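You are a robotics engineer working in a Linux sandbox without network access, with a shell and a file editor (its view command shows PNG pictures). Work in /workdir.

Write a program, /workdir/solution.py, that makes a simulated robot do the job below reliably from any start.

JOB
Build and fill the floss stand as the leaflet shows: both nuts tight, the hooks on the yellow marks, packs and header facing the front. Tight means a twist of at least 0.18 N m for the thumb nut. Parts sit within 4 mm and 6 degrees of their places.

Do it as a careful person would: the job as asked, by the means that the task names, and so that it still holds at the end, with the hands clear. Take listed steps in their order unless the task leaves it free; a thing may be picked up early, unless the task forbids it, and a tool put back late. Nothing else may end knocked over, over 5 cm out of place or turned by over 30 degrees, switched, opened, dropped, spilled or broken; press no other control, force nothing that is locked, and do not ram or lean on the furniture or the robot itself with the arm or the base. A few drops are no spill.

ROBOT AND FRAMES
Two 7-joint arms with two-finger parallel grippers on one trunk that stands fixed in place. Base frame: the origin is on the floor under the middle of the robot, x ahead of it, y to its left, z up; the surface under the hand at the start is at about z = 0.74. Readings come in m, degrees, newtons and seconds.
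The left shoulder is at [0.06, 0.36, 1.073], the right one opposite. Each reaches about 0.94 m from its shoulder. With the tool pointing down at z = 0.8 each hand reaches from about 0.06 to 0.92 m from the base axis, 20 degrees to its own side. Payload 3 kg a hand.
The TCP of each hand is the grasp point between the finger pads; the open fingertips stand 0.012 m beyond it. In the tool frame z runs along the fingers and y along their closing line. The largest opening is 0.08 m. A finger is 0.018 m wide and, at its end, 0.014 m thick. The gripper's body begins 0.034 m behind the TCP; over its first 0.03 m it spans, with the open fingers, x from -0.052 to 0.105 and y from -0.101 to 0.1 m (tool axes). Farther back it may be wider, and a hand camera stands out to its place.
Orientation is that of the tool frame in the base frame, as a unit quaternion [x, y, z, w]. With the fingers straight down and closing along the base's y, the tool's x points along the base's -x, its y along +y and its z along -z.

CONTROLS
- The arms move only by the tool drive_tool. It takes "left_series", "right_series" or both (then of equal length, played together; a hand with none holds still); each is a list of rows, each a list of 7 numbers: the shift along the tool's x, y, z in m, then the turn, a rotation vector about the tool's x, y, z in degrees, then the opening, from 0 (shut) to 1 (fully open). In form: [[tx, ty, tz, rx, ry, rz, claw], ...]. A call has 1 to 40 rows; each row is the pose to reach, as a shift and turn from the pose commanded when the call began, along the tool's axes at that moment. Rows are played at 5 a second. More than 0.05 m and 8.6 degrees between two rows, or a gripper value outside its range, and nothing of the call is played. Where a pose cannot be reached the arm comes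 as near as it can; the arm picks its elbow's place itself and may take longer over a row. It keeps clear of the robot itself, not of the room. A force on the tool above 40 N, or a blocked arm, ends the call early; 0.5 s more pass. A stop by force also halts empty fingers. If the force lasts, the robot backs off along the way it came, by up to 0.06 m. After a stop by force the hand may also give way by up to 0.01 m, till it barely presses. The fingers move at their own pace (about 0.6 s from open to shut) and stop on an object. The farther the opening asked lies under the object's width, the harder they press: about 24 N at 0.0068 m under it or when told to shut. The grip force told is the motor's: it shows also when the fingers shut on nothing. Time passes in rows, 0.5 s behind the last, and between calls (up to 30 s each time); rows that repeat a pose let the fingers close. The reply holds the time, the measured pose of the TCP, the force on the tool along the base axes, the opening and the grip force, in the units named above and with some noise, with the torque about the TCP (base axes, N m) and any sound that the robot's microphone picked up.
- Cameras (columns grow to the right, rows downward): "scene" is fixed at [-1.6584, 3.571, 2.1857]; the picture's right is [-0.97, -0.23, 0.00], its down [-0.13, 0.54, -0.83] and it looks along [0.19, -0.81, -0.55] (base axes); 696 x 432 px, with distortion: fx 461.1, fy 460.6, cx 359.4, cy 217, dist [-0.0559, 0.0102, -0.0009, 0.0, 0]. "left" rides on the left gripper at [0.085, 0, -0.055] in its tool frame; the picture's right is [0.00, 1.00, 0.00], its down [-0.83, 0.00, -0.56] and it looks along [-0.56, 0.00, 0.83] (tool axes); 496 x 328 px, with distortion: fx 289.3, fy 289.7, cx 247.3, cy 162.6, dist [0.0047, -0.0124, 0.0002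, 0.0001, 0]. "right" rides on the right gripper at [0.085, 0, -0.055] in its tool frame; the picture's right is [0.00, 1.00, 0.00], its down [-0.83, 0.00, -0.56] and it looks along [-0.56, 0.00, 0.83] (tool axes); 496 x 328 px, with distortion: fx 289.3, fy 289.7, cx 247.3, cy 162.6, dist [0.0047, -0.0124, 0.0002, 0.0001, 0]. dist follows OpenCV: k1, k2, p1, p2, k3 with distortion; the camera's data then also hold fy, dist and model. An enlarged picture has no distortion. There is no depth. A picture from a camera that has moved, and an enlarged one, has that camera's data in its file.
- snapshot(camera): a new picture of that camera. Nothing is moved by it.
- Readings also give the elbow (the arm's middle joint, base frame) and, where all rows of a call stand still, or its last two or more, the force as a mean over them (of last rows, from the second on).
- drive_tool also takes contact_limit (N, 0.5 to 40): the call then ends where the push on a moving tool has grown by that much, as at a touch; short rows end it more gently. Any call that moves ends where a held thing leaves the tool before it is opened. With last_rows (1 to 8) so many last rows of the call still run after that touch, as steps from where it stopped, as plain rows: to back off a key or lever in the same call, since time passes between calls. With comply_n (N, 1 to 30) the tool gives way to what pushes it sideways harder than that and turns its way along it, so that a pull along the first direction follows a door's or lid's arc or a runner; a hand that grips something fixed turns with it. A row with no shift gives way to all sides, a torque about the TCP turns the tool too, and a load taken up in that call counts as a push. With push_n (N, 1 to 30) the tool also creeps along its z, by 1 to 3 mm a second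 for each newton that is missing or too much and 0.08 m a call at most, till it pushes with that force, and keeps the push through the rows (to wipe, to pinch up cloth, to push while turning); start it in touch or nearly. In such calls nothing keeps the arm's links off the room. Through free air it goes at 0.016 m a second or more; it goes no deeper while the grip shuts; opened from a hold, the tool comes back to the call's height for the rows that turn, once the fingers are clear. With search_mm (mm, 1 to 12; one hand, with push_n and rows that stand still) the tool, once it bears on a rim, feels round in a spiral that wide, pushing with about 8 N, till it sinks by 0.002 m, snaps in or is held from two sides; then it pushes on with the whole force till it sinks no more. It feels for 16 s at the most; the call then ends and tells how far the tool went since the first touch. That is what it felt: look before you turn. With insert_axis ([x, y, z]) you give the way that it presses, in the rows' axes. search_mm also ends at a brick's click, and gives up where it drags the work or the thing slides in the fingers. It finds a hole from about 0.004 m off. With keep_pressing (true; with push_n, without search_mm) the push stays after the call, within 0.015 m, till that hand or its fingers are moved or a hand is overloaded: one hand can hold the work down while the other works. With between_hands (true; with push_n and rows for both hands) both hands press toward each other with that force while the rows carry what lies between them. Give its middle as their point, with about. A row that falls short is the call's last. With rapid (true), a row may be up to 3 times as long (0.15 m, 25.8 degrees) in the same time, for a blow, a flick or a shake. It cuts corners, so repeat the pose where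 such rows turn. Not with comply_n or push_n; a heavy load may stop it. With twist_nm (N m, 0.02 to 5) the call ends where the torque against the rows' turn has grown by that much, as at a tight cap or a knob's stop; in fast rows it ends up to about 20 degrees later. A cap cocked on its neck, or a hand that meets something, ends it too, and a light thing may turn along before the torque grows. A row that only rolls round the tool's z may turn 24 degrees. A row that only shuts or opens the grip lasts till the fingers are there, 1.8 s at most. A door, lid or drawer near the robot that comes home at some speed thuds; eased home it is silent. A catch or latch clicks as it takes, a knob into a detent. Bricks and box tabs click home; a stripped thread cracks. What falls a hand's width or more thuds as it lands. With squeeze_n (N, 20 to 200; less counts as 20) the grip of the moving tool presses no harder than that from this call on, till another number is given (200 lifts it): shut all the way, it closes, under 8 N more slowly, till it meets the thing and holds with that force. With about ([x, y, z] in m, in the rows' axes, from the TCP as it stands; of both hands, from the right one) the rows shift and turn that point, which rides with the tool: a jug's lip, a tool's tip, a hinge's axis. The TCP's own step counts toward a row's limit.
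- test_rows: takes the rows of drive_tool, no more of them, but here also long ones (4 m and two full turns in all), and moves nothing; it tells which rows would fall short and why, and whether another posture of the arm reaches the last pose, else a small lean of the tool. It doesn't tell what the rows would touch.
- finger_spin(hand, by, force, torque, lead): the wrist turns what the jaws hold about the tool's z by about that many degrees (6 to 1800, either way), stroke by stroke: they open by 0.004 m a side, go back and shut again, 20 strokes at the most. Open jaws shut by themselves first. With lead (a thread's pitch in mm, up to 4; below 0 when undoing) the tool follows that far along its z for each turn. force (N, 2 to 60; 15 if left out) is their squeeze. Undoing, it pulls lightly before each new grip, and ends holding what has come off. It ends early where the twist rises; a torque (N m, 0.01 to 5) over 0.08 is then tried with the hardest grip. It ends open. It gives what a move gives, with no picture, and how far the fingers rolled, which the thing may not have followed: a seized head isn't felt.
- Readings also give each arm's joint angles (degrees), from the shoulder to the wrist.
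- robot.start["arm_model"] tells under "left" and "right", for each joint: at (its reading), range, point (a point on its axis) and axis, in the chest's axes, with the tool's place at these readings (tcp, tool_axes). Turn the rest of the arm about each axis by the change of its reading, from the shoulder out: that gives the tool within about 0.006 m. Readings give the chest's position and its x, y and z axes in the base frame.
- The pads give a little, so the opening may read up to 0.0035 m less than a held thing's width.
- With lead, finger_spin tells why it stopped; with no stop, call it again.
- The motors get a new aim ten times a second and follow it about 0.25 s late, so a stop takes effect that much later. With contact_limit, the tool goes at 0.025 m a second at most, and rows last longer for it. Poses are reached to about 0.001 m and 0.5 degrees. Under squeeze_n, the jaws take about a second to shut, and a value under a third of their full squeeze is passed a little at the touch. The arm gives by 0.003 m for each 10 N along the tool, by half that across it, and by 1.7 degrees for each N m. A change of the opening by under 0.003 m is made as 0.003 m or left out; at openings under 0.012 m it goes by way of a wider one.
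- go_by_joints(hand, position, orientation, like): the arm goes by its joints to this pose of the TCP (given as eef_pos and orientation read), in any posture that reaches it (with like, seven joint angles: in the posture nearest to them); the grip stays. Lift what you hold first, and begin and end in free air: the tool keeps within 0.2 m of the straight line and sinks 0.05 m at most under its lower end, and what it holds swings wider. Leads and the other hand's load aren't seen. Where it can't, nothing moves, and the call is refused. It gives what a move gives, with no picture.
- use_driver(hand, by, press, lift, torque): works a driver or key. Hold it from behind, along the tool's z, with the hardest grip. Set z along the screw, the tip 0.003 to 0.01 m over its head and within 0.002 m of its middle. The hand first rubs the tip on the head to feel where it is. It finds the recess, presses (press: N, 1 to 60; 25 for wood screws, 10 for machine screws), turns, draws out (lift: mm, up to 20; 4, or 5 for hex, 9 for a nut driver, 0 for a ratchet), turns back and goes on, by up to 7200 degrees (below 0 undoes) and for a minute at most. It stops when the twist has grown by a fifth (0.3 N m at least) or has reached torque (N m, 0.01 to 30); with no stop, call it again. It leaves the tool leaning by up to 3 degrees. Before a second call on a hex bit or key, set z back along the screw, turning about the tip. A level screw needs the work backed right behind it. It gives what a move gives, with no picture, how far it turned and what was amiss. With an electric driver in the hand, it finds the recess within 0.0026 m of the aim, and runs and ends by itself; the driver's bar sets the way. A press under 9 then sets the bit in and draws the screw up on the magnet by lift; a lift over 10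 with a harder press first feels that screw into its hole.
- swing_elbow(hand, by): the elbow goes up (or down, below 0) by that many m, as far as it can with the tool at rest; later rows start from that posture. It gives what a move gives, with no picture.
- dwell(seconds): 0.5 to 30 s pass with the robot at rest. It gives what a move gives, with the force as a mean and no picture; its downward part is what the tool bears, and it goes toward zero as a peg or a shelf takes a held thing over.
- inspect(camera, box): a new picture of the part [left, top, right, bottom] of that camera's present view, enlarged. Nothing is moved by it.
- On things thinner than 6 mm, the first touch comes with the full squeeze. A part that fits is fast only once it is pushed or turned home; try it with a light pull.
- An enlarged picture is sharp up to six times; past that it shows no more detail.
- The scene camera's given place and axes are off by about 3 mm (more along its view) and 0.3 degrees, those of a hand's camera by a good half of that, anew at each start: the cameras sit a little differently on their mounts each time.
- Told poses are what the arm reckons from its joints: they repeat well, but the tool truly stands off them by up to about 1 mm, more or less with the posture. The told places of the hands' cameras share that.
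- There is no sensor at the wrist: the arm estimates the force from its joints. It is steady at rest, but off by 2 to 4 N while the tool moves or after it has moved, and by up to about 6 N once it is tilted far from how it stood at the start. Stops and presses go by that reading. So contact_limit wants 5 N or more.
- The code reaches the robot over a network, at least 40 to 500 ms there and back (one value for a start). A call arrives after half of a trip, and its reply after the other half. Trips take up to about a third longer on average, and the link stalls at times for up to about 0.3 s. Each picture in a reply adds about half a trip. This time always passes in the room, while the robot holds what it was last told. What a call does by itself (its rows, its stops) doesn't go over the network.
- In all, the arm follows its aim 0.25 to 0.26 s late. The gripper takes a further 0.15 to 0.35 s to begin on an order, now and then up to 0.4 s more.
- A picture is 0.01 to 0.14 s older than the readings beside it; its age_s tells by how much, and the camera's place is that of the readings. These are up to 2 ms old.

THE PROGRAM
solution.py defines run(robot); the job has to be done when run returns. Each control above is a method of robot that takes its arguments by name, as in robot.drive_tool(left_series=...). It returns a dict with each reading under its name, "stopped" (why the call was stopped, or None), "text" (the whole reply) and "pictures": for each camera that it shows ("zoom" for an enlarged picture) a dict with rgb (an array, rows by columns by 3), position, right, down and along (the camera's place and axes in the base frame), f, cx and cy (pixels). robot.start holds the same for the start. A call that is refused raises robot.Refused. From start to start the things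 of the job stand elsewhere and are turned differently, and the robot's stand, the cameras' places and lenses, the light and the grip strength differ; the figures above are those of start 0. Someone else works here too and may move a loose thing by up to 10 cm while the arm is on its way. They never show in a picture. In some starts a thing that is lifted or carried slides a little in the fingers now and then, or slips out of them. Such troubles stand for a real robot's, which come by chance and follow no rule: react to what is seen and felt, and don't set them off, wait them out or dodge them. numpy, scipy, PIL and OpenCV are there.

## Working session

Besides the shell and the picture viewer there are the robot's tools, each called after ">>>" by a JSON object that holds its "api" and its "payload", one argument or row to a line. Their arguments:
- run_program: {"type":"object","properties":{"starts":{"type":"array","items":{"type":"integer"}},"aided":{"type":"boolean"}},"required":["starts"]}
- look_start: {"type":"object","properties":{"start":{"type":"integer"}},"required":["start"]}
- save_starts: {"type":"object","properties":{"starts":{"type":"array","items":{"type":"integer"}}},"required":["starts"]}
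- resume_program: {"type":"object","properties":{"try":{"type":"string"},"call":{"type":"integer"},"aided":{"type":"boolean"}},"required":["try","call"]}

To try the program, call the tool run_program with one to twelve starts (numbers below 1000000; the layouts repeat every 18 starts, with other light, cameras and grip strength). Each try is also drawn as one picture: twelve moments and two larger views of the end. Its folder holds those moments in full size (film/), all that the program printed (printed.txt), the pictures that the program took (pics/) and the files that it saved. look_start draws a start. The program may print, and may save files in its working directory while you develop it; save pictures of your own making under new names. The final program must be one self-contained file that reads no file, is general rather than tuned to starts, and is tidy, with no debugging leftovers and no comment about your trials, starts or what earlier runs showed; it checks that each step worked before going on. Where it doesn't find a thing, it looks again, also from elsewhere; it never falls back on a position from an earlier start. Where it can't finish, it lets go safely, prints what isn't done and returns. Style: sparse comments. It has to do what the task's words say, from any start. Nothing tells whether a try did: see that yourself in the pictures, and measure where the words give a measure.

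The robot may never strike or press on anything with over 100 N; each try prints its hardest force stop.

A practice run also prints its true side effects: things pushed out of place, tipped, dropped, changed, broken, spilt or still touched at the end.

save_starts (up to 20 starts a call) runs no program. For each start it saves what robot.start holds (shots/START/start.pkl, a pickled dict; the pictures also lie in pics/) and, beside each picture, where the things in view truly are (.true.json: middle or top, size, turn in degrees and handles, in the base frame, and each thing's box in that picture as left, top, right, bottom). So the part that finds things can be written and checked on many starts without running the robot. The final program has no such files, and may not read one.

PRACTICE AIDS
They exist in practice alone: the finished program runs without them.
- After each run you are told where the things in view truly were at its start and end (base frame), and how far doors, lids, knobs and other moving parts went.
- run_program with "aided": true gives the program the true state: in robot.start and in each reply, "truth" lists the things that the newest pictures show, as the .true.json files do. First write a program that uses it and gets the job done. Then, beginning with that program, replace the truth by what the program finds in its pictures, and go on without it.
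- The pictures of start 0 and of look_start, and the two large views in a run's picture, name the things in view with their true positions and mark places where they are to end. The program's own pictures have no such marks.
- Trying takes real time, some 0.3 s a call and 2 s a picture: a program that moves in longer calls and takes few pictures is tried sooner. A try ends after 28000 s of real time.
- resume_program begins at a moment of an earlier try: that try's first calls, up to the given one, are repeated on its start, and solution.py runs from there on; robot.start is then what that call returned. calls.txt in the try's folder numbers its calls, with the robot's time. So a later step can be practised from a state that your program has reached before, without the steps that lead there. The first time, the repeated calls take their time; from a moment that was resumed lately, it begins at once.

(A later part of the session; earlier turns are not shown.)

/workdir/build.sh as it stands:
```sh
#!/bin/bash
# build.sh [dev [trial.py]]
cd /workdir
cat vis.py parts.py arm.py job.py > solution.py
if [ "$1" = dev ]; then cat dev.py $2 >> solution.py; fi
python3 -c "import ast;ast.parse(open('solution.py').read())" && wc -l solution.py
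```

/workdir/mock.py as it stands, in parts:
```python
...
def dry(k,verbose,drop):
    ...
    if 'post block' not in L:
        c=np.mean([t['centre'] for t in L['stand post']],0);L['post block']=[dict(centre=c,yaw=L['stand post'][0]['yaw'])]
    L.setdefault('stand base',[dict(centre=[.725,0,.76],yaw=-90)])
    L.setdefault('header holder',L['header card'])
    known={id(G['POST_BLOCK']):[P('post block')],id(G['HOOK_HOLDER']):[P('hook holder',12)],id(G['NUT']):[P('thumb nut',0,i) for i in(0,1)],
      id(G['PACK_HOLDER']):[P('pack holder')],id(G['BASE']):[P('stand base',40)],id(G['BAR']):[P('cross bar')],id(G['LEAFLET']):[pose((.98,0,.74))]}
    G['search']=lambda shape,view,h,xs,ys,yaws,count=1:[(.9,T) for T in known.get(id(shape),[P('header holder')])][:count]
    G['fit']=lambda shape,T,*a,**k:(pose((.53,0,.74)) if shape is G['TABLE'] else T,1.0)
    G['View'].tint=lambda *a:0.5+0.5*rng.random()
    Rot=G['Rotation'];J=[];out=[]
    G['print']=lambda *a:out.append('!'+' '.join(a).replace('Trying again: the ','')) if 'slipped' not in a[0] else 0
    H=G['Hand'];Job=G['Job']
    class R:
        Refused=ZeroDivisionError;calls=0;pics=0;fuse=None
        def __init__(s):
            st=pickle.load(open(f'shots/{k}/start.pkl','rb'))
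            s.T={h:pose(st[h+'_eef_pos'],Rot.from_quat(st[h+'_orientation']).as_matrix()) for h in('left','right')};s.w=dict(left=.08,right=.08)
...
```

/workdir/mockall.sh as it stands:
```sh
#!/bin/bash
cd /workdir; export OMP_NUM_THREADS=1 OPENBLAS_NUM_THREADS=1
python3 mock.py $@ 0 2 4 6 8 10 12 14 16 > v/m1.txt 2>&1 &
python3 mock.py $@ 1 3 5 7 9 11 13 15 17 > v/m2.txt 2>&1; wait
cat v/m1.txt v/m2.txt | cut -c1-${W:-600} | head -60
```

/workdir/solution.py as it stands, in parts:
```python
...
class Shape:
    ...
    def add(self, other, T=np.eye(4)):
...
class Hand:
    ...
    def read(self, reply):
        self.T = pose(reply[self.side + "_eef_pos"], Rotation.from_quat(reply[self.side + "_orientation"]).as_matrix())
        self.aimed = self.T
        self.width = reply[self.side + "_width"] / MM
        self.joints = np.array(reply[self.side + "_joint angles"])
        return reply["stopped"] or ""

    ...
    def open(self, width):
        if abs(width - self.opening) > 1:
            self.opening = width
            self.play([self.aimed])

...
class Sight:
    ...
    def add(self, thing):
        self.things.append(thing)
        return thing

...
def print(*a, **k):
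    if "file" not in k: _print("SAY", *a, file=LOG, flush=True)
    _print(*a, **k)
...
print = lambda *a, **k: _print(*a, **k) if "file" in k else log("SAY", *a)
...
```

```bash
cd /workdir; sed -i "s/G\['View'\].tint=lambda \*a:0.5+0.5\*rng.random()/G['View'].tint=lambda *a:0.8 if hasattr(J[0],'base') else 0.5+0.5*rng.random()/" mock.py; grep -n "View'\].tint" mock.py; time W=200 ./mockall.sh
```

```text
31:    G['View'].tint=lambda *a:0.8 if hasattr(J[0],'base') else 0.5+0.5*rng.random()
0 242 80 31s | po:l3 | po:l1 | ba:l2 | nu:l1 | nu:l1 lay nu:r1 | ho:r3 | ho:l3 | ho:l3 | pa:r1 | pa:r1 | pa:r1 | he:r2 OK
2 240 80 32s | po:l4 | po:l0 | ba:r1 | nu:l3 | nu:l4 lay nu:r1 | ho:l3 | ho:l2 | ho:l2 | pa:l0 | pa:r1 | pa:r1 | he:r2 OK
4 239 80 34s | po:l3 | po:l1 | ba:l1 | nu:l1 | nu:l1 lay nu:r1 | ho:l3 | ho:l2 | ho:l3 | pa:r0 | pa:r1 | pa:r0 | he:r2 OK
6 238 80 28s | po:l3 | po:l1 | ba:l1 | nu:l1 | nu:l1 lay nu:r1 | ho:l3 | ho:l3 | ho:l3 | pa:r1 | pa:r1 | pa:r1 | he:r1 OK
8 242 80 28s | po:l4 | po:l1 | ba:l1 | nu:l1 | nu:l2 lay nu:r1 | ho:r4 | ho:l3 | ho:l3 | pa:r1 | pa:r1 | pa:r1 | he:r2 OK
10 238 80 31s | po:l3 | po:l1 | ba:l1 | nu:l1 | nu:l2 lay nu:r1 | ho:l3 | ho:l3 | ho:l3 | pa:r1 | pa:r0 | pa:r0 | he:r6 OK
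12 238 80 32s | po:l3 | po:l1 | ba:l1 | nu:l1 | nu:l2 lay nu:r1 | ho:l3 | ho:l3 | ho:l3 | pa:r1 | pa:r1 | pa:r1 | he:r1 OK
14 245 80 32s | po:l3 | po:l1 | ba:r1 | nu:l1 | nu:l1 lay nu:r1 | ho:r5 | ho:l3 | ho:l3 | pa:r1 | pa:r1 | pa:r1 | he:r3 OK
16 237 80 32s | po:l3 | po:l1 | ba:l1 | nu:l0 | nu:l2 lay nu:r1 | ho:l3 | ho:l2 | ho:l2 | pa:r1 | pa:r1 | pa:r1 | he:r2 OK
1 240 80 33s | po:l3 | po:l0 | ba:l1 | nu:l1 | nu:l8 lay nu:r1 | ho:l3 | ho:l3 | ho:l3 | pa:r0 | pa:r0 | pa:r0 | he:r4 OK
3 240 80 33s | po:l3 | po:l1 | ba:r2 | nu:l3 | nu:l3 lay nu:r1 | ho:l3 | ho:l2 | ho:l3 | pa:r1 | pa:r1 | pa:r1 | he:r1 OK
5 239 80 36s | po:l3 | po:l1 | ba:r1 | nu:l1 | nu:l1 lay nu:r1 | ho:l2 | ho:l2 | ho:l2 | pa:r1 | pa:r1 | pa:r1 | he:r5 OK
7 241 80 29s | po:l4 | po:l0 | ba:l1 | nu:l1 | nu:l2 lay nu:r1 | ho:r3 | ho:l3 | ho:l3 | pa:r1 | pa:r1 | pa:r1 | he:r1 OK
9 242 80 31s | po:l3 | po:l1 | ba:l1 | nu:l1 | nu:l2 lay nu:r1 | ho:r4 | ho:l3 | ho:l3 | pa:r0 | pa:r0 | pa:r0 | he:r4 OK
11 251 82 34s | po:l3 | po:l1 | ba:r1 | nu:l2 lay nu:l1 | nu:l3 lay nu:r1 | ho:l3 | ho:l3 | ho:l3 | pa:l0 | pa:r1 | pa:r1 | he:r1 OK
13 241 80 32s | po:l3 | po:l1 | ba:l1 | nu:l1 | nu:l2 lay nu:r1 | ho:l3 | ho:l3 | ho:l3 | pa:l0 | pa:r1 | pa:r1 | he:r1 OK
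15 239 80 32s | po:l3 | po:l1 | ba:l1 | nu:l1 | nu:l1 lay nu:r1 | ho:l3 | ho:l3 | ho:l3 | pa:r1 | pa:r1 | pa:r1 | he:r1 OK
17 238 80 30s | po:l4 | po:l0 | ba:l1 | nu:l1 | nu:l2 lay nu:r1 | ho:l3 | ho:l3 | ho:l3 | pa:r1 | pa:r1 | pa:r1 | he:r1 OK
real	4m50.444s
user	9m26.886s
sys	0m1.793s
```

```bash
cd /workdir; ./build.sh; python3 - <<'E'
import ast,re,collections
s=open('solution.py').read()
t=ast.parse(s)
names=set()
for n in ast.walk(t):
    if isinstance(n,(ast.FunctionDef,ast.ClassDef)): names.add(n.name)
    if isinstance(n,ast.Name) and isinstance(n.ctx,ast.Store): names.add(n.id)
    if isinstance(n,ast.Attribute) and isinstance(n.ctx,ast.Store): names.add(n.attr)
    if isinstance(n,ast.arg): names.add(n.arg)
    if isinstance(n,ast.alias): names.add(n.asname or n.name)
print([n for n in names if len(re.findall(r'\b'+re.escape(n)+r'\b',s))<2])
# unused locals/args
for f in ast.walk(t):
    if isinstance(f,ast.FunctionDef):
        st={n.id for n in ast.walk(f) if isinstance(n,ast.Name) and isinstance(n.ctx,ast.Store)}|{a.arg for a in f.args.args}
        ld={n.id for n in ast.walk(f) if isinstance(n,ast.Name) and isinstance(n.ctx,ast.Load)}
        u=st-ld-{'_','self'}
        if u: print(f.name,u)
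print(sorted(collections.Counter(min(len(l)//10*10,170) for l in s.splitlines()).items())[-7:])
E
```

```text
1656 solution.py
['run']
[(90, 87), (100, 74), (110, 66), (120, 36), (130, 16), (140, 8), (160, 1)]
```

```bash
cd /workdir; ./build.sh dev
```

```text
1776 solution.py
```

>>> {"api": "run_program", "payload": {
  "starts": [196,197,198,199,200,201,202,203,204,205,206,207]
}}

```text
start 196: the program ran to its end; ended at 965 s after 397 calls; force stops 0; side effects: none; picture: runs/036_start196/film.png
truly, at the start (base frame, m): stand post middle [0.85, 0.251, 0.831], turned -95.0 degrees; stand post middle [0.844, 0.185, 0.831], turned -95.0 degrees; cross bar middle [0.621, 0.008, 0.759], turned -94.0 degrees; display hook middle [0.692, 0.345, 0.78], turned -107.0 degrees; display hook middle [0.674, 0.286, 0.78], turned -107.0 degrees; display hook middle [0.656, 0.226, 0.78], turned -107.0 degrees; mint floss pack middle [0.648, -0.299, 0.8], turned -105.0 degrees; waxed floss pack middle [0.628, -0.376, 0.8], turned -105.0 degrees; berry floss pack middle [0.668, -0.221, 0.8], turned -105.0 degrees; header card middle [0.84, -0.185, 0.784], turned -87.0 degrees; thumb nut middle [0.855, 0.361, 0.748], turned -64.0 degrees; thumb nut middle [0.787, 0.405, 0.748], turned -92.0 degrees; hook holder middle [0.699, 0.278, 0.76], turned -107.0 degrees; post block middle [0.847, 0.218, 0.758], turned -95.0 degrees; pack holder middle [0.656, -0.301, 0.75], turned -105.0 degrees; stand base middle [0.725, 0.0, 0.764], turned -90.0 degrees
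truly, at the end (base frame, m): stand post middle [0.765, 0.125, 0.833], turned 179.0 degrees; stand post middle [0.765, -0.125, 0.833], turned -92.0 degrees; cross bar middle [0.765, 0.0, 0.907], turned -90.0 degrees; display hook middle [0.726, 0.075, 0.909], turned -90.0 degrees; display hook middle [0.726, 0.0, 0.909], turned -90.0 degrees; display hook middle [0.726, -0.075, 0.909], turned -90.0 degrees; mint floss pack middle [0.719, 0.075, 0.848], turned -90.0 degrees; waxed floss pack middle [0.719, 0.0, 0.848], turned -90.0 degrees; berry floss pack middle [0.72, -0.075, 0.848], turned -90.0 degrees; header card middle [0.765, 0.0, 0.952], turned -90.0 degrees; thumb nut middle [0.765, -0.125, 0.916], turned 125.0 degrees; thumb nut middle [0.765, 0.125, 0.916], turned -171.0 degrees; pack holder middle [0.653, -0.3, 0.75], turned -104.0 degrees; hook holder middle [0.699, 0.278, 0.76], turned -107.0 degrees
The stand is built and filled.

start 197: the program ran to its end; ended at 1042 s after 410 calls; force stops 0; side effects: none; picture: runs/036_start197/film.png
truly, at the start (base frame, m): stand post middle [0.845, 0.167, 0.831], turned -62.0 degrees; stand post middle [0.876, 0.108, 0.831], turned -62.0 degrees; cross bar middle [0.617, -0.03, 0.759], turned -94.0 degrees; display hook middle [0.619, 0.327, 0.78], turned -79.0 degrees; display hook middle [0.631, 0.266, 0.78], turned -79.0 degrees; display hook middle [0.643, 0.205, 0.78], turned -79.0 degrees; mint floss pack middle [0.631, -0.329, 0.8], turned -106.0 degrees; waxed floss pack middle [0.608, -0.406, 0.8], turned -106.0 degrees; berry floss pack middle [0.653, -0.252, 0.8], turned -106.0 degrees; header card middle [0.838, -0.348, 0.784], turned -108.0 degrees; thumb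 nut middle [0.803, 0.421, 0.748], turned -68.0 degrees; thumb nut middle [0.858, 0.35, 0.748], turned -104.0 degrees; hook holder middle [0.657, 0.271, 0.76], turned -79.0 degrees; pack holder middle [0.638, -0.331, 0.75], turned -106.0 degrees; post block middle [0.861, 0.137, 0.758], turned -62.0 degrees; stand base middle [0.725, 0.0, 0.764], turned -90.0 degrees
truly, at the end (base frame, m): stand post middle [0.765, 0.125, 0.833], turned -91.0 degrees; stand post middle [0.765, -0.126, 0.833], turned -91.0 degrees; cross bar middle [0.765, 0.0, 0.907], turned -90.0 degrees; display hook middle [0.726, 0.075, 0.909], turned -90.0 degrees; display hook middle [0.727, 0.0, 0.909], turned -90.0 degrees; display hook middle [0.727, -0.075, 0.909], turned -90.0 degrees; mint floss pack middle [0.719, 0.075, 0.848], turned -90.0 degrees; waxed floss pack middle [0.72, 0.0, 0.848], turned -90.0 degrees; berry floss pack middle [0.72, -0.075, 0.848], turned -90.0 degrees; header card middle [0.766, 0.0, 0.952], turned -90.0 degrees; thumb nut middle [0.765, 0.125, 0.916], turned -115.0 degrees; thumb nut middle [0.765, -0.126, 0.916], turned 115.0 degrees; pack holder middle [0.637, -0.331, 0.75], turned -106.0 degrees; hook holder middle [0.657, 0.271, 0.76], turned -79.0 degrees; header holder middle [0.838, -0.348, 0.75], turned -108.0 degrees
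The stand is built and filled.

start 198: the program ran to its end; ended at 1128 s after 425 calls; force stops 0; side effects: none; picture: runs/036_start198/film.png
truly, at the start (base frame, m): stand post middle [0.855, 0.17, 0.831], turned -97.0 degrees; stand post middle [0.846, 0.105, 0.831], turned -97.0 degrees; cross bar middle [0.562, -0.005, 0.759], turned -89.0 degrees; display hook middle [0.642, 0.352, 0.78], turned -114.0 degrees; display hook middle [0.616, 0.296, 0.78], turned -114.0 degrees; display hook middle [0.59, 0.239, 0.78], turned -114.0 degrees; mint floss pack middle [0.65, -0.321, 0.8], turned -121.0 degrees; waxed floss pack middle [0.609, -0.39, 0.8], turned -121.0 degrees; berry floss pack middle [0.691, -0.252, 0.8], turned -121.0 degrees; header card middle [0.84, -0.264, 0.784], turned -90.0 degrees; thumb nut middle [0.752, 0.23, 0.748], turned -121.0 degrees; thumb nut middle [0.832, 0.354, 0.748], turned -110.0 degrees; hook holder middle [0.64, 0.285, 0.76], turned -114.0 degrees; post block middle [0.85, 0.137, 0.758], turned -97.0 degrees; stand base middle [0.725, 0.0, 0.764], turned -90.0 degrees; pack holder middle [0.657, -0.325, 0.75], turned -121.0 degrees
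truly, at the end (base frame, m): stand post middle [0.765, 0.125, 0.833], turned 179.0 degrees; stand post middle [0.765, -0.125, 0.833], turned -92.0 degrees; cross bar middle [0.765, 0.0, 0.907], turned -90.0 degrees; display hook middle [0.726, 0.075, 0.909], turned -90.0 degrees; display hook middle [0.727, -0.001, 0.909], turned -90.0 degrees; display hook middle [0.727, -0.076, 0.909], turned -90.0 degrees; mint floss pack middle [0.719, 0.075, 0.848], turned -90.0 degrees; waxed floss pack middle [0.719, -0.001, 0.848], turned -90.0 degrees; berry floss pack middle [0.721, -0.076, 0.848], turned -90.0 degrees; header card middle [0.767, -0.001, 0.952], turned -90.0 degrees; thumb nut middle [0.765, 0.125, 0.916], turned -144.0 degrees; thumb nut middle [0.765, -0.125, 0.916], turned 50.0 degrees; pack holder middle [0.655, -0.324, 0.75], turned -120.0 degrees; hook holder middle [0.64, 0.285, 0.76], turned -114.0 degrees; header holder middle [0.84, -0.264, 0.75], turned -90.0 degrees
The stand is built and filled.

start 199: the program ran to its end; ended at 3818 s after 896 calls; force stops 0; side effects: none; picture: runs/036_start199/film.png
truly, at the start (base frame, m): stand post middle [0.833, 0.29, 0.831], turned -78.0 degrees; stand post middle [0.847, 0.225, 0.831], turned -78.0 degrees; cross bar middle [0.582, -0.051, 0.759], turned -88.0 degrees; display hook middle [0.648, 0.394, 0.78], turned -88.0 degrees; display hook middle [0.65, 0.332, 0.78], turned -88.0 degrees; display hook middle [0.653, 0.27, 0.78], turned -88.0 degrees; mint floss pack middle [0.724, -0.321, 0.8], turned -87.0 degrees; waxed floss pack middle [0.729, -0.401, 0.8], turned -87.0 degrees; berry floss pack middle [0.72, -0.241, 0.8], turned -87.0 degrees;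 header card middle [0.867, -0.192, 0.784], turned -83.0 degrees; thumb nut middle [0.938, 0.316, 0.748], turned -64.0 degrees; thumb nut middle [0.823, 0.41, 0.748], turned -91.0 degrees; pack holder middle [0.732, -0.321, 0.75], turned -87.0 degrees; hook holder middle [0.677, 0.333, 0.76], turned -88.0 degrees; stand base middle [0.725, 0.0, 0.764], turned -90.0 degrees; post block middle [0.84, 0.257, 0.758], turned -78.0 degrees
truly, at the end (base frame, m): stand post middle [0.765, 0.125, 0.833], turned -91.0 degrees; stand post middle [0.765, -0.126, 0.833], turned 90.0 degrees; cross bar middle [0.765, 0.0, 0.907], turned -90.0 degrees; display hook middle [0.727, 0.075, 0.909], turned -90.0 degrees; display hook middle [0.727, -0.001, 0.909], turned -90.0 degrees; display hook middle [0.727, -0.076, 0.909], turned -90.0 degrees; mint floss pack middle [0.719, 0.075, 0.848], turned -90.0 degrees; waxed floss pack middle [0.719, -0.001, 0.848], turned -90.0 degrees; berry floss pack middle [0.719, -0.076, 0.848], turned -90.0 degrees; header card middle [0.766, 0.0, 0.952], turned -90.0 degrees; thumb nut middle [0.765, -0.126, 0.916], turned 4.0 degrees; thumb nut middle [0.765, 0.125, 0.916], turned -143.0 degrees; hook holder middle [0.676, 0.333, 0.76], turned -87.0 degrees; pack holder middle [0.731, -0.321, 0.75], turned -86.0 degrees; post block middle [0.84, 0.257, 0.758], turned -77.0 degrees
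Trying again: the post slipped out of the fingers
Trying again: the post cannot be reached
Trying again: the post cannot be reached
Trying again: the post cannot be reached
Trying again: the post cannot be reached
Trying again: the post cannot be reached
Trying again: the post cannot be reached
Trying again: the post cannot be reached
Trying again: the post is not to be found
Trying again: the post cannot be reached
Trying again: the post cannot be reached
Trying again: the post cannot be reached
Trying again: the post cannot be reached
Trying again: the post cannot be reached
Trying again: the post cannot be reached
Trying again: the fingers met something at the post
Trying again: the nut slipped out of the fingers
The stand is built and filled.

start 200: the program ran to its end; ended at 1008 s after 414 calls; force stops 0; side effects: none; picture: runs/036_start200/film.png
truly, at the start (base frame, m): stand post middle [0.855, 0.286, 0.831], turned -63.0 degrees; stand post middle [0.885, 0.227, 0.831], turned -63.0 degrees; cross bar middle [0.609, -0.001, 0.759], turned -81.0 degrees; display hook middle [0.693, 0.372, 0.78], turned -117.0 degrees; display hook middle [0.665, 0.317, 0.78], turned -117.0 degrees; display hook middle [0.637, 0.261, 0.78], turned -117.0 degrees; mint floss pack middle [0.612, -0.302, 0.8], turned -88.0 degrees; waxed floss pack middle [0.615, -0.382, 0.8], turned -88.0 degrees; berry floss pack middle [0.61, -0.222, 0.8], turned -88.0 degrees; header card middle [0.831, -0.325, 0.784], turned -92.0 degrees; thumb nut middle [0.914, 0.386, 0.748], turned -116.0 degrees; thumb nut middle [0.849, 0.404, 0.748], turned -90.0 degrees; pack holder middle [0.62, -0.302, 0.75], turned -88.0 degrees; hook holder middle [0.689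, 0.305, 0.76], turned -117.0 degrees; stand base middle [0.725, 0.0, 0.764], turned -90.0 degrees; post block middle [0.87, 0.256, 0.758], turned -63.0 degrees
truly, at the end (base frame, m): stand post middle [0.765, 0.125, 0.834], turned -91.0 degrees; stand post middle [0.765, -0.125, 0.834], turned -91.0 degrees; cross bar middle [0.764, 0.0, 0.907], turned -90.0 degrees; display hook middle [0.726, 0.076, 0.909], turned -90.0 degrees; display hook middle [0.726, 0.0, 0.909], turned -90.0 degrees; display hook middle [0.726, -0.075, 0.909], turned -90.0 degrees; mint floss pack middle [0.718, 0.076, 0.848], turned -90.0 degrees; waxed floss pack middle [0.718, 0.0, 0.848], turned -90.0 degrees; berry floss pack middle [0.719, -0.075, 0.848], turned -90.0 degrees; header card middle [0.762, 0.0, 0.952], turned -90.0 degrees; thumb nut middle [0.764, -0.125, 0.916], turned 75.0 degrees; thumb nut middle [0.765, 0.125, 0.916], turned -142.0 degrees; hook holder middle [0.688, 0.305, 0.76], turned -117.0 degrees; pack holder middle [0.62, -0.302, 0.75], turned -88.0 degrees; header holder middle [0.831, -0.325, 0.75], turned -92.0 degrees; post block middle [0.87, 0.256, 0.758], turned -63.0 degrees
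The stand is built and filled.

start 201: the program ran to its end; ended at 1096 s after 435 calls; force stops 0; side effects: none; picture: runs/036_start201/film.png
truly, at the start (base frame, m): stand post middle [0.817, 0.288, 0.831], turned -88.0 degrees; stand post middle [0.82, 0.222, 0.831], turned -88.0 degrees; cross bar middle [0.623, 0.021, 0.759], turned -86.0 degrees; display hook middle [0.677, 0.345, 0.78], turned -96.0 degrees; display hook middle [0.67, 0.283, 0.78], turned -96.0 degrees; display hook middle [0.663, 0.222, 0.78], turned -96.0 degrees; mint floss pack middle [0.648, -0.319, 0.8], turned -93.0 degrees; waxed floss pack middle [0.644, -0.399, 0.8], turned -93.0 degrees; berry floss pack middle [0.651, -0.239, 0.8], turned -93.0 degrees; header card middle [0.793, -0.331, 0.784], turned -99.0 degrees; thumb nut middle [0.918, 0.376, 0.748], turned -82.0 degrees; thumb nut middle [0.845, 0.403, 0.748], turned -53.0 degrees; pack holder middle [0.656, -0.32, 0.75], turned -93.0 degrees; hook holder middle [0.696, 0.28, 0.76], turned -96.0 degrees; header holder middle [0.793, -0.331, 0.75], turned -99.0 degrees; post block middle [0.819, 0.255, 0.758], turned -88.0 degrees
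truly, at the end (base frame, m): stand post middle [0.765, 0.124, 0.833], turned -91.0 degrees; stand post middle [0.765, -0.125, 0.833], turned -90.0 degrees; cross bar middle [0.765, 0.0, 0.907], turned -90.0 degrees; display hook middle [0.727, 0.075, 0.909], turned -90.0 degrees; display hook middle [0.727, 0.0, 0.909], turned -90.0 degrees; display hook middle [0.727, -0.076, 0.909], turned -90.0 degrees; mint floss pack middle [0.719, 0.075, 0.848], turned -91.0 degrees; waxed floss pack middle [0.719, 0.0, 0.848], turned -90.0 degrees; berry floss pack middle [0.72, -0.076, 0.848], turned -90.0 degrees; header card middle [0.765, 0.0, 0.952], turned -90.0 degrees; thumb nut middle [0.765, -0.125, 0.916], turned -179.0 degrees; thumb nut middle [0.765, 0.124, 0.916], turned -105.0 degrees; pack holder middle [0.653, -0.32, 0.75], turned -91.0 degrees; header holder middle [0.793, -0.331, 0.75], turned -99.0 degrees; hook holder middle [0.695, 0.28, 0.76], turned -97.0 degrees; post block middle [0.819, 0.255, 0.758], turned -88.0 degrees
Trying again: the green pack slipped out of the fingers
The stand is built and filled.

start 202: the program ran to its end; ended at 1027 s after 402 calls; force stops 0; side effects: none; picture: runs/036_start202/film.png
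truly, at the start (base frame, m): stand post middle [0.835, 0.269, 0.831], turned -112.0 degrees; stand post middle [0.811, 0.208, 0.831], turned -112.0 degrees; cross bar middle [0.59, -0.083, 0.759], turned -86.0 degrees; display hook middle [0.668, 0.359, 0.78], turned -85.0 degrees; display hook middle [0.673, 0.297, 0.78], turned -85.0 degrees; display hook middle [0.678, 0.235, 0.78], turned -85.0 degrees; mint floss pack middle [0.722, -0.303, 0.8], turned -92.0 degrees; waxed floss pack middle [0.719, -0.383, 0.8], turned -92.0 degrees; berry floss pack middle [0.725, -0.223, 0.8], turned -92.0 degrees; header card middle [0.871, -0.277, 0.784], turned -108.0 degrees; thumb nut middle [0.758, 0.431, 0.748], turned -120.0 degrees; thumb nut middle [0.822, 0.351, 0.748], turned -105.0 degrees; hook holder middle [0.699, 0.299, 0.76], turned -85.0 degrees; pack holder middle [0.73, -0.303, 0.75], turned -92.0 degrees; post block middle [0.823, 0.239, 0.758], turned -112.0 degrees; header holder middle [0.871, -0.277, 0.75], turned -108.0 degrees
truly, at the end (base frame, m): stand post middle [0.765, 0.125, 0.833], turned 179.0 degrees; stand post middle [0.765, -0.125, 0.833], turned 179.0 degrees; cross bar middle [0.765, 0.0, 0.907], turned -90.0 degrees; display hook middle [0.726, 0.074, 0.909], turned -90.0 degrees; display hook middle [0.726, -0.001, 0.909], turned -90.0 degrees; display hook middle [0.727, -0.075, 0.909], turned -90.0 degrees; mint floss pack middle [0.719, 0.074, 0.848], turned -90.0 degrees; waxed floss pack middle [0.72, -0.001, 0.848], turned -90.0 degrees; berry floss pack middle [0.721, -0.075, 0.848], turned -90.0 degrees; header card middle [0.766, 0.001, 0.952], turned -90.0 degrees; thumb nut middle [0.765, 0.125, 0.916], turned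 159.0 degrees; thumb nut middle [0.765, -0.125, 0.916], turned 149.0 degrees; hook holder middle [0.7, 0.299, 0.76], turned -85.0 degrees; pack holder middle [0.729, -0.303, 0.75], turned -92.0 degrees; post block middle [0.823, 0.239, 0.758], turned -112.0 degrees; header holder middle [0.87, -0.277, 0.75], turned -108.0 degrees
The stand is built and filled.

start 203: the program ran to its end; ended at 1222 s after 450 calls; force stops 0; side effects: none; picture: runs/036_start203/film.png
truly, at the start (base frame, m): stand post middle [0.837, 0.286, 0.831], turned -101.0 degrees; stand post middle [0.824, 0.221, 0.831], turned -101.0 degrees; cross bar middle [0.612, 0.065, 0.759], turned -95.0 degrees; display hook middle [0.69, 0.332, 0.78], turned -82.0 degrees; display hook middle [0.698, 0.27, 0.78], turned -82.0 degrees; display hook middle [0.706, 0.209, 0.78], turned -82.0 degrees; mint floss pack middle [0.719, -0.348, 0.8], turned -102.0 degrees; waxed floss pack middle [0.702, -0.426, 0.8], turned -102.0 degrees; berry floss pack middle [0.736, -0.27, 0.8], turned -102.0 degrees; header card middle [0.901, -0.251, 0.784], turned -95.0 degrees; thumb nut middle [0.739, 0.417, 0.748], turned -91.0 degrees; thumb nut middle [0.843, 0.38, 0.748], turned -119.0 degrees; hook holder middle [0.724, 0.274, 0.76], turned -82.0 degrees; pack holder middle [0.727, -0.35, 0.75], turned -102.0 degrees; post block middle [0.83, 0.254, 0.758], turned -101.0 degrees; stand base middle [0.725, 0.0, 0.764], turned -90.0 degrees
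truly, at the end (base frame, m): stand post middle [0.765, 0.124, 0.833], turned 179.0 degrees; stand post middle [0.765, -0.125, 0.833], turned -91.0 degrees; cross bar middle [0.765, 0.0, 0.907], turned -90.0 degrees; display hook middle [0.727, 0.075, 0.909], turned -90.0 degrees; display hook middle [0.727, -0.001, 0.909], turned -90.0 degrees; display hook middle [0.727, -0.075, 0.909], turned -90.0 degrees; mint floss pack middle [0.72, 0.075, 0.848], turned -90.0 degrees; waxed floss pack middle [0.72, -0.001, 0.848], turned -90.0 degrees; berry floss pack middle [0.721, -0.076, 0.848], turned -90.0 degrees; header card middle [0.766, 0.0, 0.952], turned -90.0 degrees; thumb nut middle [0.765, 0.124, 0.916], turned -109.0 degrees; thumb nut middle [0.765, -0.125, 0.916], turned -7.0 degrees; pack holder middle [0.725, -0.349, 0.75], turned -102.0 degrees; hook holder middle [0.724, 0.274, 0.76], turned -83.0 degrees; post block middle [0.83, 0.254, 0.758], turned -101.0 degrees
Trying again: the nut is not where it was
The stand is built and filled.

start 204: the program ran to its end; ended at 1619 s after 551 calls; force stops 0; side effects: none; picture: runs/036_start204/film.png
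truly, at the start (base frame, m): stand post middle [0.919, 0.235, 0.831], turned -113.0 degrees; stand post middle [0.893, 0.174, 0.831], turned -113.0 degrees; cross bar middle [0.588, -0.016, 0.759], turned -78.0 degrees; display hook middle [0.599, 0.351, 0.78], turned -75.0 degrees; display hook middle [0.615, 0.291, 0.78], turned -75.0 degrees; display hook middle [0.631, 0.231, 0.78], turned -75.0 degrees; mint floss pack middle [0.622, -0.332, 0.8], turned -110.0 degrees; waxed floss pack middle [0.594, -0.407, 0.8], turned -110.0 degrees; berry floss pack middle [0.65, -0.257, 0.8], turned -110.0 degrees; header card middle [0.797, -0.32, 0.784], turned -81.0 degrees; thumb nut middle [0.762, 0.43, 0.748], turned -114.0 degrees; thumb nut middle [0.748, 0.325, 0.748], turned -62.0 degrees; hook holder middle [0.641, 0.298, 0.76], turned -75.0 degrees; pack holder middle [0.63, -0.335, 0.75], turned -110.0 degrees; stand base middle [0.725, 0.0, 0.764], turned -90.0 degrees
truly, at the end (base frame, m): stand post middle [0.765, 0.125, 0.833], turned 179.0 degrees; stand post middle [0.765, -0.125, 0.833], turned -92.0 degrees; cross bar middle [0.765, 0.0, 0.907], turned -90.0 degrees; display hook middle [0.727, 0.075, 0.909], turned -90.0 degrees; display hook middle [0.727, -0.001, 0.909], turned -90.0 degrees; display hook middle [0.727, -0.076, 0.909], turned -90.0 degrees; mint floss pack middle [0.72, 0.075, 0.848], turned -90.0 degrees; waxed floss pack middle [0.72, -0.001, 0.848], turned -90.0 degrees; berry floss pack middle [0.72, -0.076, 0.848], turned -90.0 degrees; header card middle [0.763, 0.002, 0.952], turned -90.0 degrees; thumb nut middle [0.765, -0.125, 0.916], turned 161.0 degrees; thumb nut middle [0.765, 0.125, 0.916], turned 117.0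 degrees; pack holder middle [0.628, -0.334, 0.75], turned -109.0 degrees; hook holder middle [0.641, 0.298, 0.76], turned -75.0 degrees; header holder middle [0.797, -0.32, 0.75], turned -81.0 degrees
Trying again: the right hand was held up (it fell short)
Trying again: the right hand was held up (it fell short)
Trying again: the right hand was held up (it fell short)
Trying again: the right hand was held up (it fell short)
Trying again: the right hand was held up (it fell short)
Trying again: the right hand was held up (it fell short)
Trying again: the bar slipped out of the fingers
Trying again: the nut slipped out of the fingers
Trying again: the hook slipped out of the fingers
The stand is built and filled.

start 205: the program ran to its end; ended at 1474 s after 529 calls; force stops 0; side effects: none; picture: runs/036_start205/film.png
truly, at the start (base frame, m): stand post middle [0.812, 0.291, 0.831], turned -54.0 degrees; stand post middle [0.851, 0.237, 0.831], turned -54.0 degrees; cross bar middle [0.61, -0.05, 0.759], turned -91.0 degrees; display hook middle [0.592, 0.35, 0.78], turned -92.0 degrees; display hook middle [0.589, 0.288, 0.78], turned -92.0 degrees; display hook middle [0.587, 0.226, 0.78], turned -92.0 degrees; mint floss pack middle [0.63, -0.338, 0.8], turned -80.0 degrees; waxed floss pack middle [0.644, -0.417, 0.8], turned -80.0 degrees; berry floss pack middle [0.617, -0.259, 0.8], turned -80.0 degrees; header card middle [0.777, -0.302, 0.784], turned -86.0 degrees; thumb nut middle [0.848, 0.422, 0.748], turned -87.0 degrees; thumb nut middle [0.731, 0.4, 0.748], turned -96.0 degrees; hook holder middle [0.616, 0.287, 0.76], turned -92.0 degrees; pack holder middle [0.638, -0.337, 0.75], turned -80.0 degrees; post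 block middle [0.832, 0.264, 0.758], turned -54.0 degrees; stand base middle [0.725, 0.0, 0.764], turned -90.0 degrees
truly, at the end (base frame, m): stand post middle [0.765, 0.125, 0.833], turned -91.0 degrees; stand post middle [0.765, -0.125, 0.833], turned -92.0 degrees; cross bar middle [0.765, 0.0, 0.907], turned -90.0 degrees; display hook middle [0.727, 0.075, 0.909], turned -90.0 degrees; display hook middle [0.727, -0.001, 0.909], turned -90.0 degrees; display hook middle [0.727, -0.076, 0.909], turned -90.0 degrees; mint floss pack middle [0.72, 0.075, 0.848], turned -90.0 degrees; waxed floss pack middle [0.719, -0.001, 0.848], turned -90.0 degrees; berry floss pack middle [0.72, -0.076, 0.848], turned -90.0 degrees; header card middle [0.767, -0.001, 0.952], turned -90.0 degrees; thumb nut middle [0.765, -0.125, 0.916], turned 100.0 degrees; thumb nut middle [0.765, 0.125, 0.916], turned -146.0 degrees; pack holder middle [0.637, -0.336, 0.75], turned -80.0 degrees; hook holder middle [0.616, 0.287, 0.76], turned -92.0 degrees; header holder middle [0.777, -0.302, 0.75], turned -85.0 degrees; post block middle [0.832, 0.264, 0.758], turned -54.0 degrees
Trying again: the green pack slipped out of the fingers
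Trying again: the green pack slipped out of the fingers
The stand is built and filled.

start 206: the program ran to its end; ended at 1103 s after 413 calls; force stops 0; side effects: none; picture: runs/036_start206/film.png
truly, at the start (base frame, m): stand post middle [0.857, 0.236, 0.831], turned -70.0 degrees; stand post middle [0.88, 0.174, 0.831], turned -70.0 degrees; cross bar middle [0.592, -0.014, 0.759], turned -93.0 degrees; display hook middle [0.64, 0.332, 0.78], turned -93.0 degrees; display hook middle [0.636, 0.27, 0.78], turned -93.0 degrees; display hook middle [0.633, 0.208, 0.78], turned -93.0 degrees; mint floss pack middle [0.632, -0.305, 0.8], turned -112.0 degrees; waxed floss pack middle [0.603, -0.379, 0.8], turned -112.0 degrees; berry floss pack middle [0.662, -0.23, 0.8], turned -112.0 degrees; header card middle [0.829, -0.274, 0.784], turned -85.0 degrees; thumb nut middle [0.775, 0.422, 0.748], turned -75.0 degrees; thumb nut middle [0.88, 0.33, 0.748], turned -114.0 degrees; pack holder middle [0.64, -0.308, 0.75], turned -112.0 degrees; hook holder middle [0.663, 0.268, 0.76], turned -93.0 degrees; header holder middle [0.829, -0.274, 0.75], turned -85.0 degrees; stand base middle [0.725, 0.0, 0.764], turned -90.0 degrees
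truly, at the end (base frame, m): stand post middle [0.765, 0.125, 0.833], turned -91.0 degrees; stand post middle [0.765, -0.125, 0.833], turned -91.0 degrees; cross bar middle [0.765, 0.0, 0.907], turned -90.0 degrees; display hook middle [0.727, 0.075, 0.909], turned -90.0 degrees; display hook middle [0.727, -0.001, 0.909], turned -90.0 degrees; display hook middle [0.727, -0.075, 0.909], turned -90.0 degrees; mint floss pack middle [0.72, 0.074, 0.848], turned -90.0 degrees; waxed floss pack middle [0.72, -0.002, 0.848], turned -90.0 degrees; berry floss pack middle [0.721, -0.076, 0.848], turned -90.0 degrees; header card middle [0.763, 0.0, 0.952], turned -90.0 degrees; thumb nut middle [0.765, 0.125, 0.916], turned -127.0 degrees; thumb nut middle [0.765, -0.125, 0.916], turned 163.0 degrees; pack holder middle [0.638, -0.307, 0.75], turned -111.0 degrees; hook holder middle [0.662, 0.268, 0.76], turned -94.0 degrees; header holder middle [0.83, -0.274, 0.75], turned -85.0 degrees
The stand is built and filled.

start 207: the program ran to its end; ended at 1074 s after 432 calls; force stops 0; side effects: none; picture: runs/036_start207/film.png
truly, at the start (base frame, m): stand post middle [0.833, 0.264, 0.831], turned -89.0 degrees; stand post middle [0.835, 0.198, 0.831], turned -89.0 degrees; cross bar middle [0.583, -0.07, 0.759], turned -90.0 degrees; display hook middle [0.638, 0.378, 0.78], turned -104.0 degrees; display hook middle [0.622, 0.318, 0.78], turned -104.0 degrees; display hook middle [0.607, 0.258, 0.78], turned -104.0 degrees; mint floss pack middle [0.737, -0.343, 0.8], turned -87.0 degrees; waxed floss pack middle [0.74, -0.423, 0.8], turned -87.0 degrees; berry floss pack middle [0.733, -0.264, 0.8], turned -87.0 degrees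; header card middle [0.869, -0.31, 0.784], turned -88.0 degrees; thumb nut middle [0.864, 0.419, 0.748], turned -126.0 degrees; thumb nut middle [0.74, 0.421, 0.748], turned -126.0 degrees; hook holder middle [0.648, 0.311, 0.76], turned -104.0 degrees; post block middle [0.834, 0.231, 0.758], turned -89.0 degrees; pack holder middle [0.745, -0.343, 0.75], turned -87.0 degrees; stand base middle [0.725, 0.0, 0.764], turned -90.0 degrees
truly, at the end (base frame, m): stand post middle [0.765, 0.125, 0.833], turned 179.0 degrees; stand post middle [0.765, -0.125, 0.833], turned -91.0 degrees; cross bar middle [0.765, 0.0, 0.907], turned -90.0 degrees; display hook middle [0.727, 0.075, 0.909], turned -90.0 degrees; display hook middle [0.727, 0.001, 0.909], turned -90.0 degrees; display hook middle [0.727, -0.075, 0.909], turned -90.0 degrees; mint floss pack middle [0.72, 0.074, 0.848], turned -90.0 degrees; waxed floss pack middle [0.721, 0.0, 0.848], turned -90.0 degrees; berry floss pack middle [0.72, -0.075, 0.848], turned -90.0 degrees; header card middle [0.765, -0.001, 0.952], turned -90.0 degrees; thumb nut middle [0.765, -0.125, 0.916], turned 38.0 degrees; thumb nut middle [0.765, 0.125, 0.916], turned 134.0 degrees; pack holder middle [0.744, -0.343, 0.75], turned -88.0 degrees; hook holder middle [0.648, 0.311, 0.76], turned -104.0 degrees; post block middle [0.834, 0.231, 0.758], turned -88.0 degrees; header holder middle [0.853, -0.253, 0.75], turned -96.0 degrees
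Trying again: the nut slipped out of the fingers
The stand is built and filled.
```

```bash
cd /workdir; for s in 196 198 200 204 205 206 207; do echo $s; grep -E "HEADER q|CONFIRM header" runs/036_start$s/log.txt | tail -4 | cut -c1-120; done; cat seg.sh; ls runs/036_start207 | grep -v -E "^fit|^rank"
```

```text
196
   fit171 HEADER q=0.68 d=0.3 -0.8 0.8 r=-0.0 -1.5 0.1 at=764.8 -2.3 912.3
CONFIRM header True
   fit179 HEADER q=0.96 d=0.6 -0.5 1.0 r=0.2 -2.0 0.1 at=765.4 -1.9 912.5
CONFIRM header True
198
   fit179 HEADER q=0.62 d=1.3 0.3 1.1 r=0.2 1.1 0.5 at=764.4 -0.6 912.6
CONFIRM header True
   fit187 HEADER q=0.96 d=0.9 -1.0 1.5 r=0.2 -0.2 0.4 at=764.8 -1.8 913.0
CONFIRM header True
200
   fit171 HEADER q=0.68 d=-0.4 -0.8 0.4 r=-0.1 -2.9 -0.4 at=764.7 -2.6 911.9
CONFIRM header True
   fit179 HEADER q=0.91 d=-0.1 0.5 0.5 r=-0.1 -4.3 0.1 at=766.0 -1.2 912.1
CONFIRM header True
204
   fit190 HEADER q=1.00 d=0.2 1.6 -0.6 r=0.0 0.7 -0.1 at=763.9 1.7 910.9
CONFIRM header True
   fit198 HEADER q=0.79 d=-0.1 1.9 -0.2 r=0.1 -4.3 0.3 at=767.2 2.0 911.4
CONFIRM header True
205
   fit187 HEADER q=1.00 d=-0.1 -0.7 0.2 r=0.2 3.1 2.4 at=761.0 0.0 911.8
CONFIRM header True
   fit195 HEADER q=0.93 d=0.9 -1.1 1.4 r=0.3 -0.3 0.7 at=764.3 -0.3 912.9
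CONFIRM header True
206
   fit171 HEADER q=0.97 d=-0.0 0.9 -0.6 r=-0.1 0.8 -0.5 at=761.6 0.3 910.9
CONFIRM header True
   fit179 HEADER q=0.98 d=-0.7 0.5 -1.1 r=-0.1 0.6 0.2 at=761.1 -0.2 910.4
CONFIRM header True
207
   fit172 HEADER q=0.99 d=-0.2 -0.5 0.2 r=0.1 2.3 0.5 at=760.6 -1.1 911.7
CONFIRM header True
   fit180 HEADER q=0.96 d=0.7 -0.4 0.9 r=-0.2 -2.0 -0.7 at=764.5 -1.2 912.4
CONFIRM header True
#!/bin/bash
# seg.sh run n [lines [skip]] : log of the n-th INSTALL, joints cut
awk -v n=$2 '/^INSTALL/{k++} k==n' runs/$1/log.txt | sed 's/ posi=.*like=\[[^]]*\] orie=\[[^]]*\]//; s/ j=.* sw=[-0-9]*//; s/contact_limit/cl/' | tail -n +${4:-1} | head -${3:-60} | cut -c1-${W:-150}
calls.txt
film
film.png
log.txt
pics
printed.txt
seek02.pkl
solution.py
```

```bash
cd /workdir; grep -n -B6 -A3 "fell short" runs/036_start204/log.txt | cut -c1-230 | head -50
```

```text
40-#35 dr r15  774.6 -308.7 981.3 F=-0 2 0 w=80.1 j=-15 37 19 82 10 64 -97 sw=-11 
41-#36 go r0  774.4 -308.6 981.0 F=-1 1 -1 w=80.1 j=0 36 -1 81 23 67 -104 sw=3 
42-   fit16 ? q=0.84 d=2.1 -2.1 2.7 r=0.1 0.1 0.1 at=1.2 -2.1 3.5
43-   fit17 BASE q=0.82 d=0.0 -0.1 0.0 r=0.0 0.0 0.0 at=764.2 -0.0 740.0
44-#38 dr r12  603.5 -252.9 952.8 F=1 1 0 w=80.1 j=8 5 5 138 54 17 -80 sw=2 
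45-   NOTE right hand out of reach, approached as far as the arm can: row 11 (row 11: the arm would meet the other arm; short by 0.006 m and 2.0 degrees)
46:SAY Trying again: the right hand was held up (it fell short)
47-PLAN post left cost 0.0 at [  0.   0. 127.] z [ 0.64 -0.   -0.77] t=15 relay None 0s
48-#39 dr r14  680.1 -460.4 1100.6 F=-1 1 0 w=80.1 j=1 13 -11 97 2 70 -11 sw=3 
49-#40 dr l1 cont=10 764.6 -125.0 927.1 F=-2 -2 -2 w=15.1 j=64 64 -43 68 17 28 38 sw=-41 
50-#41 dr r15  774.6 -309.8 979.8 F=1 1 -0 w=80.1 j=-8 36 10 81 16 65 -100 sw=-4 
51-   fit18 ? q=0.86 d=2.2 -2.2 2.7 r=0.1 0.0 0.1 at=1.3 -2.7 3.5
52-   fit19 BASE q=0.85 d=0.0 0.1 0.1 r=0.0 0.0 0.0 at=764.2 0.1 740.1
53-#43 dr r13  603.4 -253.5 953.4 F=0 1 0 w=80.1 j=-5 5 18 138 52 16 -78 sw=1 
54-   NOTE right hand out of reach, approached as far as the arm can: row 12 (row 12: the arm would meet the other arm; short by 0.007 m and 3.0 degrees)
55:SAY Trying again: the right hand was held up (it fell short)
56-PLAN post left cost 0.0 at [  0.   0. 127.] z [ 0.64 -0.   -0.77] t=15 relay None 0s
57-#44 dr r13  681.3 -460.3 1099.6 F=-0 1 0 w=80.1 j=-10 13 1 97 -0 70 -9 sw=-0 
58-#45 dr l1 cont=10 763.8 -124.8 926.7 F=-2 -1 -2 w=15.1 j=64 64 -43 68 17 28 38 sw=-41 
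59-#46 dr r15  775.7 -309.7 980.1 F=-0 1 0 w=80.1 j=-16 38 20 81 9 64 -97 sw=-11 
60-#47 go r0  775.4 -309.2 979.9 F=-0 1 -1 w=80.1 j=0 36 -1 80 23 67 -104 sw=3 
61-   fit20 ? q=0.82 d=2.2 -1.9 2.8 r=0.0 0.0 0.1 at=1.6 -2.4 3.3
62-   fit21 BASE q=0.81 d=0.0 -0.0 0.0 r=0.0 0.0 0.0 at=764.2 0.0 740.0
63-#49 dr r12  602.7 -253.1 952.3 F=0 0 0 w=80.1 j=8 5 6 138 54 16 -79 sw=2 
64-   NOTE right hand out of reach, approached as far as the arm can: row 11 (row 11: the arm would meet the other arm; short by 0.005 m and 2.0 degrees)
65:SAY Trying again: the right hand was held up (it fell short)
66-PLAN post left cost 0.0 at [  0.   0. 127.] z [ 0.64 -0.   -0.77] t=15 relay None 0s
67-#50 dr r15  681.4 -460.9 1099.8 F=0 0 0 w=80.1 j=-0 13 -10 97 3 70 -11 sw=3 
68-#51 dr l1 cont=10 763.5 -124.6 926.8 F=-1 -0 -2 w=15.1 j=64 64 -43 68 17 28 38 sw=-41 
69-#52 dr r15  774.5 -309.3 980.4 F=0 -0 0 w=80.1 j=-8 36 11 81 15 65 -100 sw=-4 
70-   fit22 ? q=0.83 d=2.1 -2.2 2.9 r=0.0 0.0 0.0 at=1.5 -2.6 3.4
71-   fit23 BASE q=0.81 d=0.0 -0.1 0.0 r=0.0 0.0 0.0 at=764.2 -0.0 740.0
72-#54 dr r13  604.8 -253.3 954.1 F=1 1 -0 w=80.1 j=-5 5 18 138 52 17 -78 sw=1 
73-   NOTE right hand out of reach, approached as far as the arm can: row 12 (row 12: the arm would meet the other arm; short by 0.008 m and 3.0 degrees)
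74:SAY Trying again: the right hand was held up (it fell short)
75-PLAN post left cost 0.0 at [  0.   0. 127.] z [ 0.64 -0.   -0.77] t=15 relay None 0s
76-#55 dr r13  680.6 -460.6 1099.4 F=0 1 1 w=80.1 j=-10 13 1 97 -0 70 -9 sw=-1 
77-#56 dr l1 cont=10 763.5 -124.7 926.9 F=-1 -1 -1 w=15.1 j=64 64 -43 68 17 28 38 sw=-41 
78-#57 dr r15  775.1 -309.4 979.5 F=-0 1 1 w=80.1 j=-16 38 20 81 8 65 -97 sw=-12 
79-#58 go r0  775.3 -309.4 979.4 F=0 2 0 w=80.1 j=0 36 -1 80 23 67 -104 sw=3 
80-   fit24 ? q=0.79 d=2.4 -2.5 2.6 r=0.1 0.1 0.1 at=1.5 -2.2 3.5
81-   fit25 BASE q=0.79 d=0.0 -0.0 0.0 r=0.0 0.0 0.0 at=764.2 0.0 740.0
82-#60 dr r12  604.6 -253.1 954.0 F=0 1 -0 w=80.1 j=8 5 5 138 53 17 -79 sw=2 
83-   NOTE right hand out of reach, approached as far as the arm can: row 11 (row 11: the arm would meet the other arm; short by 0.008 m and 3.0 degrees)
84:SAY Trying again: the right hand was held up (it fell short)
85-PLAN post left cost 0.0 at [  0.   0. 127.] z [ 0.64 -0.   -0.77] t=15 relay None 0s
86-#61 dr r13  680.7 -460.2 1100.7 F=0 0 0 w=80.1 j=1 14 -11 97 3 70 -11 sw=3 
87-#62 dr l1 cont=10 763.5 -124.8 926.9 F=-2 -0 -0 w=15.1 j=64 64 -43 68 17 28 38 sw=-41 
88-#63 dr r15  775.4 -310.7 980.5 F=0 2 0 w=80.1 j=-8 36 10 81 15 66 -100 sw=-4 
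89-   fit26 ? q=0.79 d=2.4 -2.7 2.8 r=0.0 0.0 0.1 at=1.7 -3.1 3.5
```

```bash
cd /workdir; grep -nE "^(SAY|PLAN|SEEK|DRAG|INSTALL)" runs/036_start199/log.txt | cut -c1-150 | head -48 | awk '{k=$0; sub(/^[0-9]+:/,"",k); print}' | grep -v "cannot be"; echo; grep -nE "HEADER_HOLDER|\? q" runs/036_start207/log.txt | sed -n '1,2p'; W=130 ./seg.sh 036_start207 12 14
```

```text
19:INSTALL post from call 16
25:PLAN post left cost 3.7 at [  0.   0. 127.] z [ 0.64  0.   -0.77] t=15 relay None 0s
37:SAY Trying again: the post slipped out of the fingers
47:SEEK post from 755 -58 912 ranks 1-2 at 867 -197 772 up -0.8 0.5 0.0 None
48:PLAN post none
56:SEEK post from 867 -197 772 ranks 3-4 at 866 -199 772 up -0.9 0.5 -0.0 None
57:PLAN post none
65:SEEK post from 866 -199 772 ranks 5-6 at 867 -200 772 up -0.8 0.5 -0.1 None
66:PLAN post none
100:SEEK post from 867 -200 772 ranks 7-16 at 869 -188 769 up -1.0 0.2 0.0 None
101:PLAN post none
109:SEEK post from 869 -188 769 ranks 17-18 at 862 -176 775 up -0.8 -0.5 -0.1 None
110:PLAN post none
138:SEEK post from 862 -176 775 ranks 19-26 at 864 -167 773 up -1.0 -0.2 -0.0 None
139:PLAN post none
164:SEEK post from 864 -167 773 ranks 27-33 at 863 -158 773 up -1.0 -0.2 -0.0 None
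165:PLAN post none
213:SEEK post from 863 -158 773 ranks 34-47 NONE None
214:SAY Trying again: the post is not to be found
221:SEEK post from 863 -158 773 ranks 48-49 at 865 -187 773 up -0.8 -0.5 -0.0 None
222:PLAN post none
237:SEEK post from 865 -187 773 ranks 50-53 at 867 -196 771 up -0.9 -0.5 -0.0 None
238:PLAN post none
265:SEEK post from 867 -196 771 ranks 54-61 at 869 -196 773 up -1.0 -0.0 0.0 None
266:PLAN post none
298:SEEK post from 869 -196 773 ranks 62-71 at 866 -199 773 up -0.8 0.5 -0.0 None
299:PLAN post none
326:SEEK post from 866 -199 773 ranks 72-79 at 866 -158 769 up -1.0 -0.2 -0.0 None
327:PLAN post none
374:SEEK post from 866 -158 769 ranks 80-93 at 867 -195 770 up -0.8 0.5 0.0 None
375:PLAN post none
404:SEEK post from 867 -195 770 ranks 94-102 at 867 -220 774 up -0.8 0.5 0.1 None
405:PLAN post right cost 14.5 at [-12.   0.  25.] z [1. 0. 0.] t=15 relay (array([  0.,   0., 127.]), array([-0.64,  0.  , -0.77])) 3s
411:SAY Trying again: the fingers met something at the post
432:SEEK post from 870 -219 774 ranks 103-108 at 754 -79 779 up -0.9 -0.2 0.3 None

2:   fit1 ? q=0.80 d=-1.9 -0.6 2.3 r=0.0 0.0 -0.0 at=-1.9 -0.5 2.3
4:   fit2 ? q=0.87 d=0.3 -0.1 0.5 r=0.1 0.1 -0.0 at=0.4 -0.2 0.6
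INSTALL header from call 388
#389 dr l10  680.2 460.5 1099.7 F=1 -1 -0 w=19.3 
#390 dr r16  741.6 -314.4 929.6 F=-1 2 -1 w=16.5 
   fit160 HEADER_HOLDER q=0.91 d=0.8 0.5 -0.0 r=0.0 -0.0 0.0 at=866.1 -309.6 740.0
   fit161 HEADER q=0.52 d=-0.2 -0.0 -0.1 r=-0.1 -0.3 -0.0 at=865.8 -309.6 743.9
PLAN header right cost 3.3 at [  0. -25.  76.] z [ 0.    0.26 -0.97] t=2.5 relay None 1s
#392 dr r1  741.6 -315.1 929.6 F=-1 1 -1 w=37.5 
#393 dr r15  851.3 -348.6 867.0 F=-1 0 0 w=37.5 
#394 go r0  851.0 -348.2 866.8 F=-1 0 -1 w=37.5 
   fit162 HEADER q=0.81 d=3.4 -0.0 0.1 r=0.1 0.2 -0.0 at=869.0 -309.5 744.0
#396 dr r1  857.4 -343.3 850.0 F=-2 -0 -1 w=37.5 
#397 dr r7 cont=10 860.3 -335.2 819.6 F=-1 -2 1 w=37.5 
#398 dr r1  861.4 -335.2 819.1 F=-1 -2 -0 w=37.5 
#399 dr r1  861.4 -335.1 819.3 F=-1 -2 -0 w=37.5 
```

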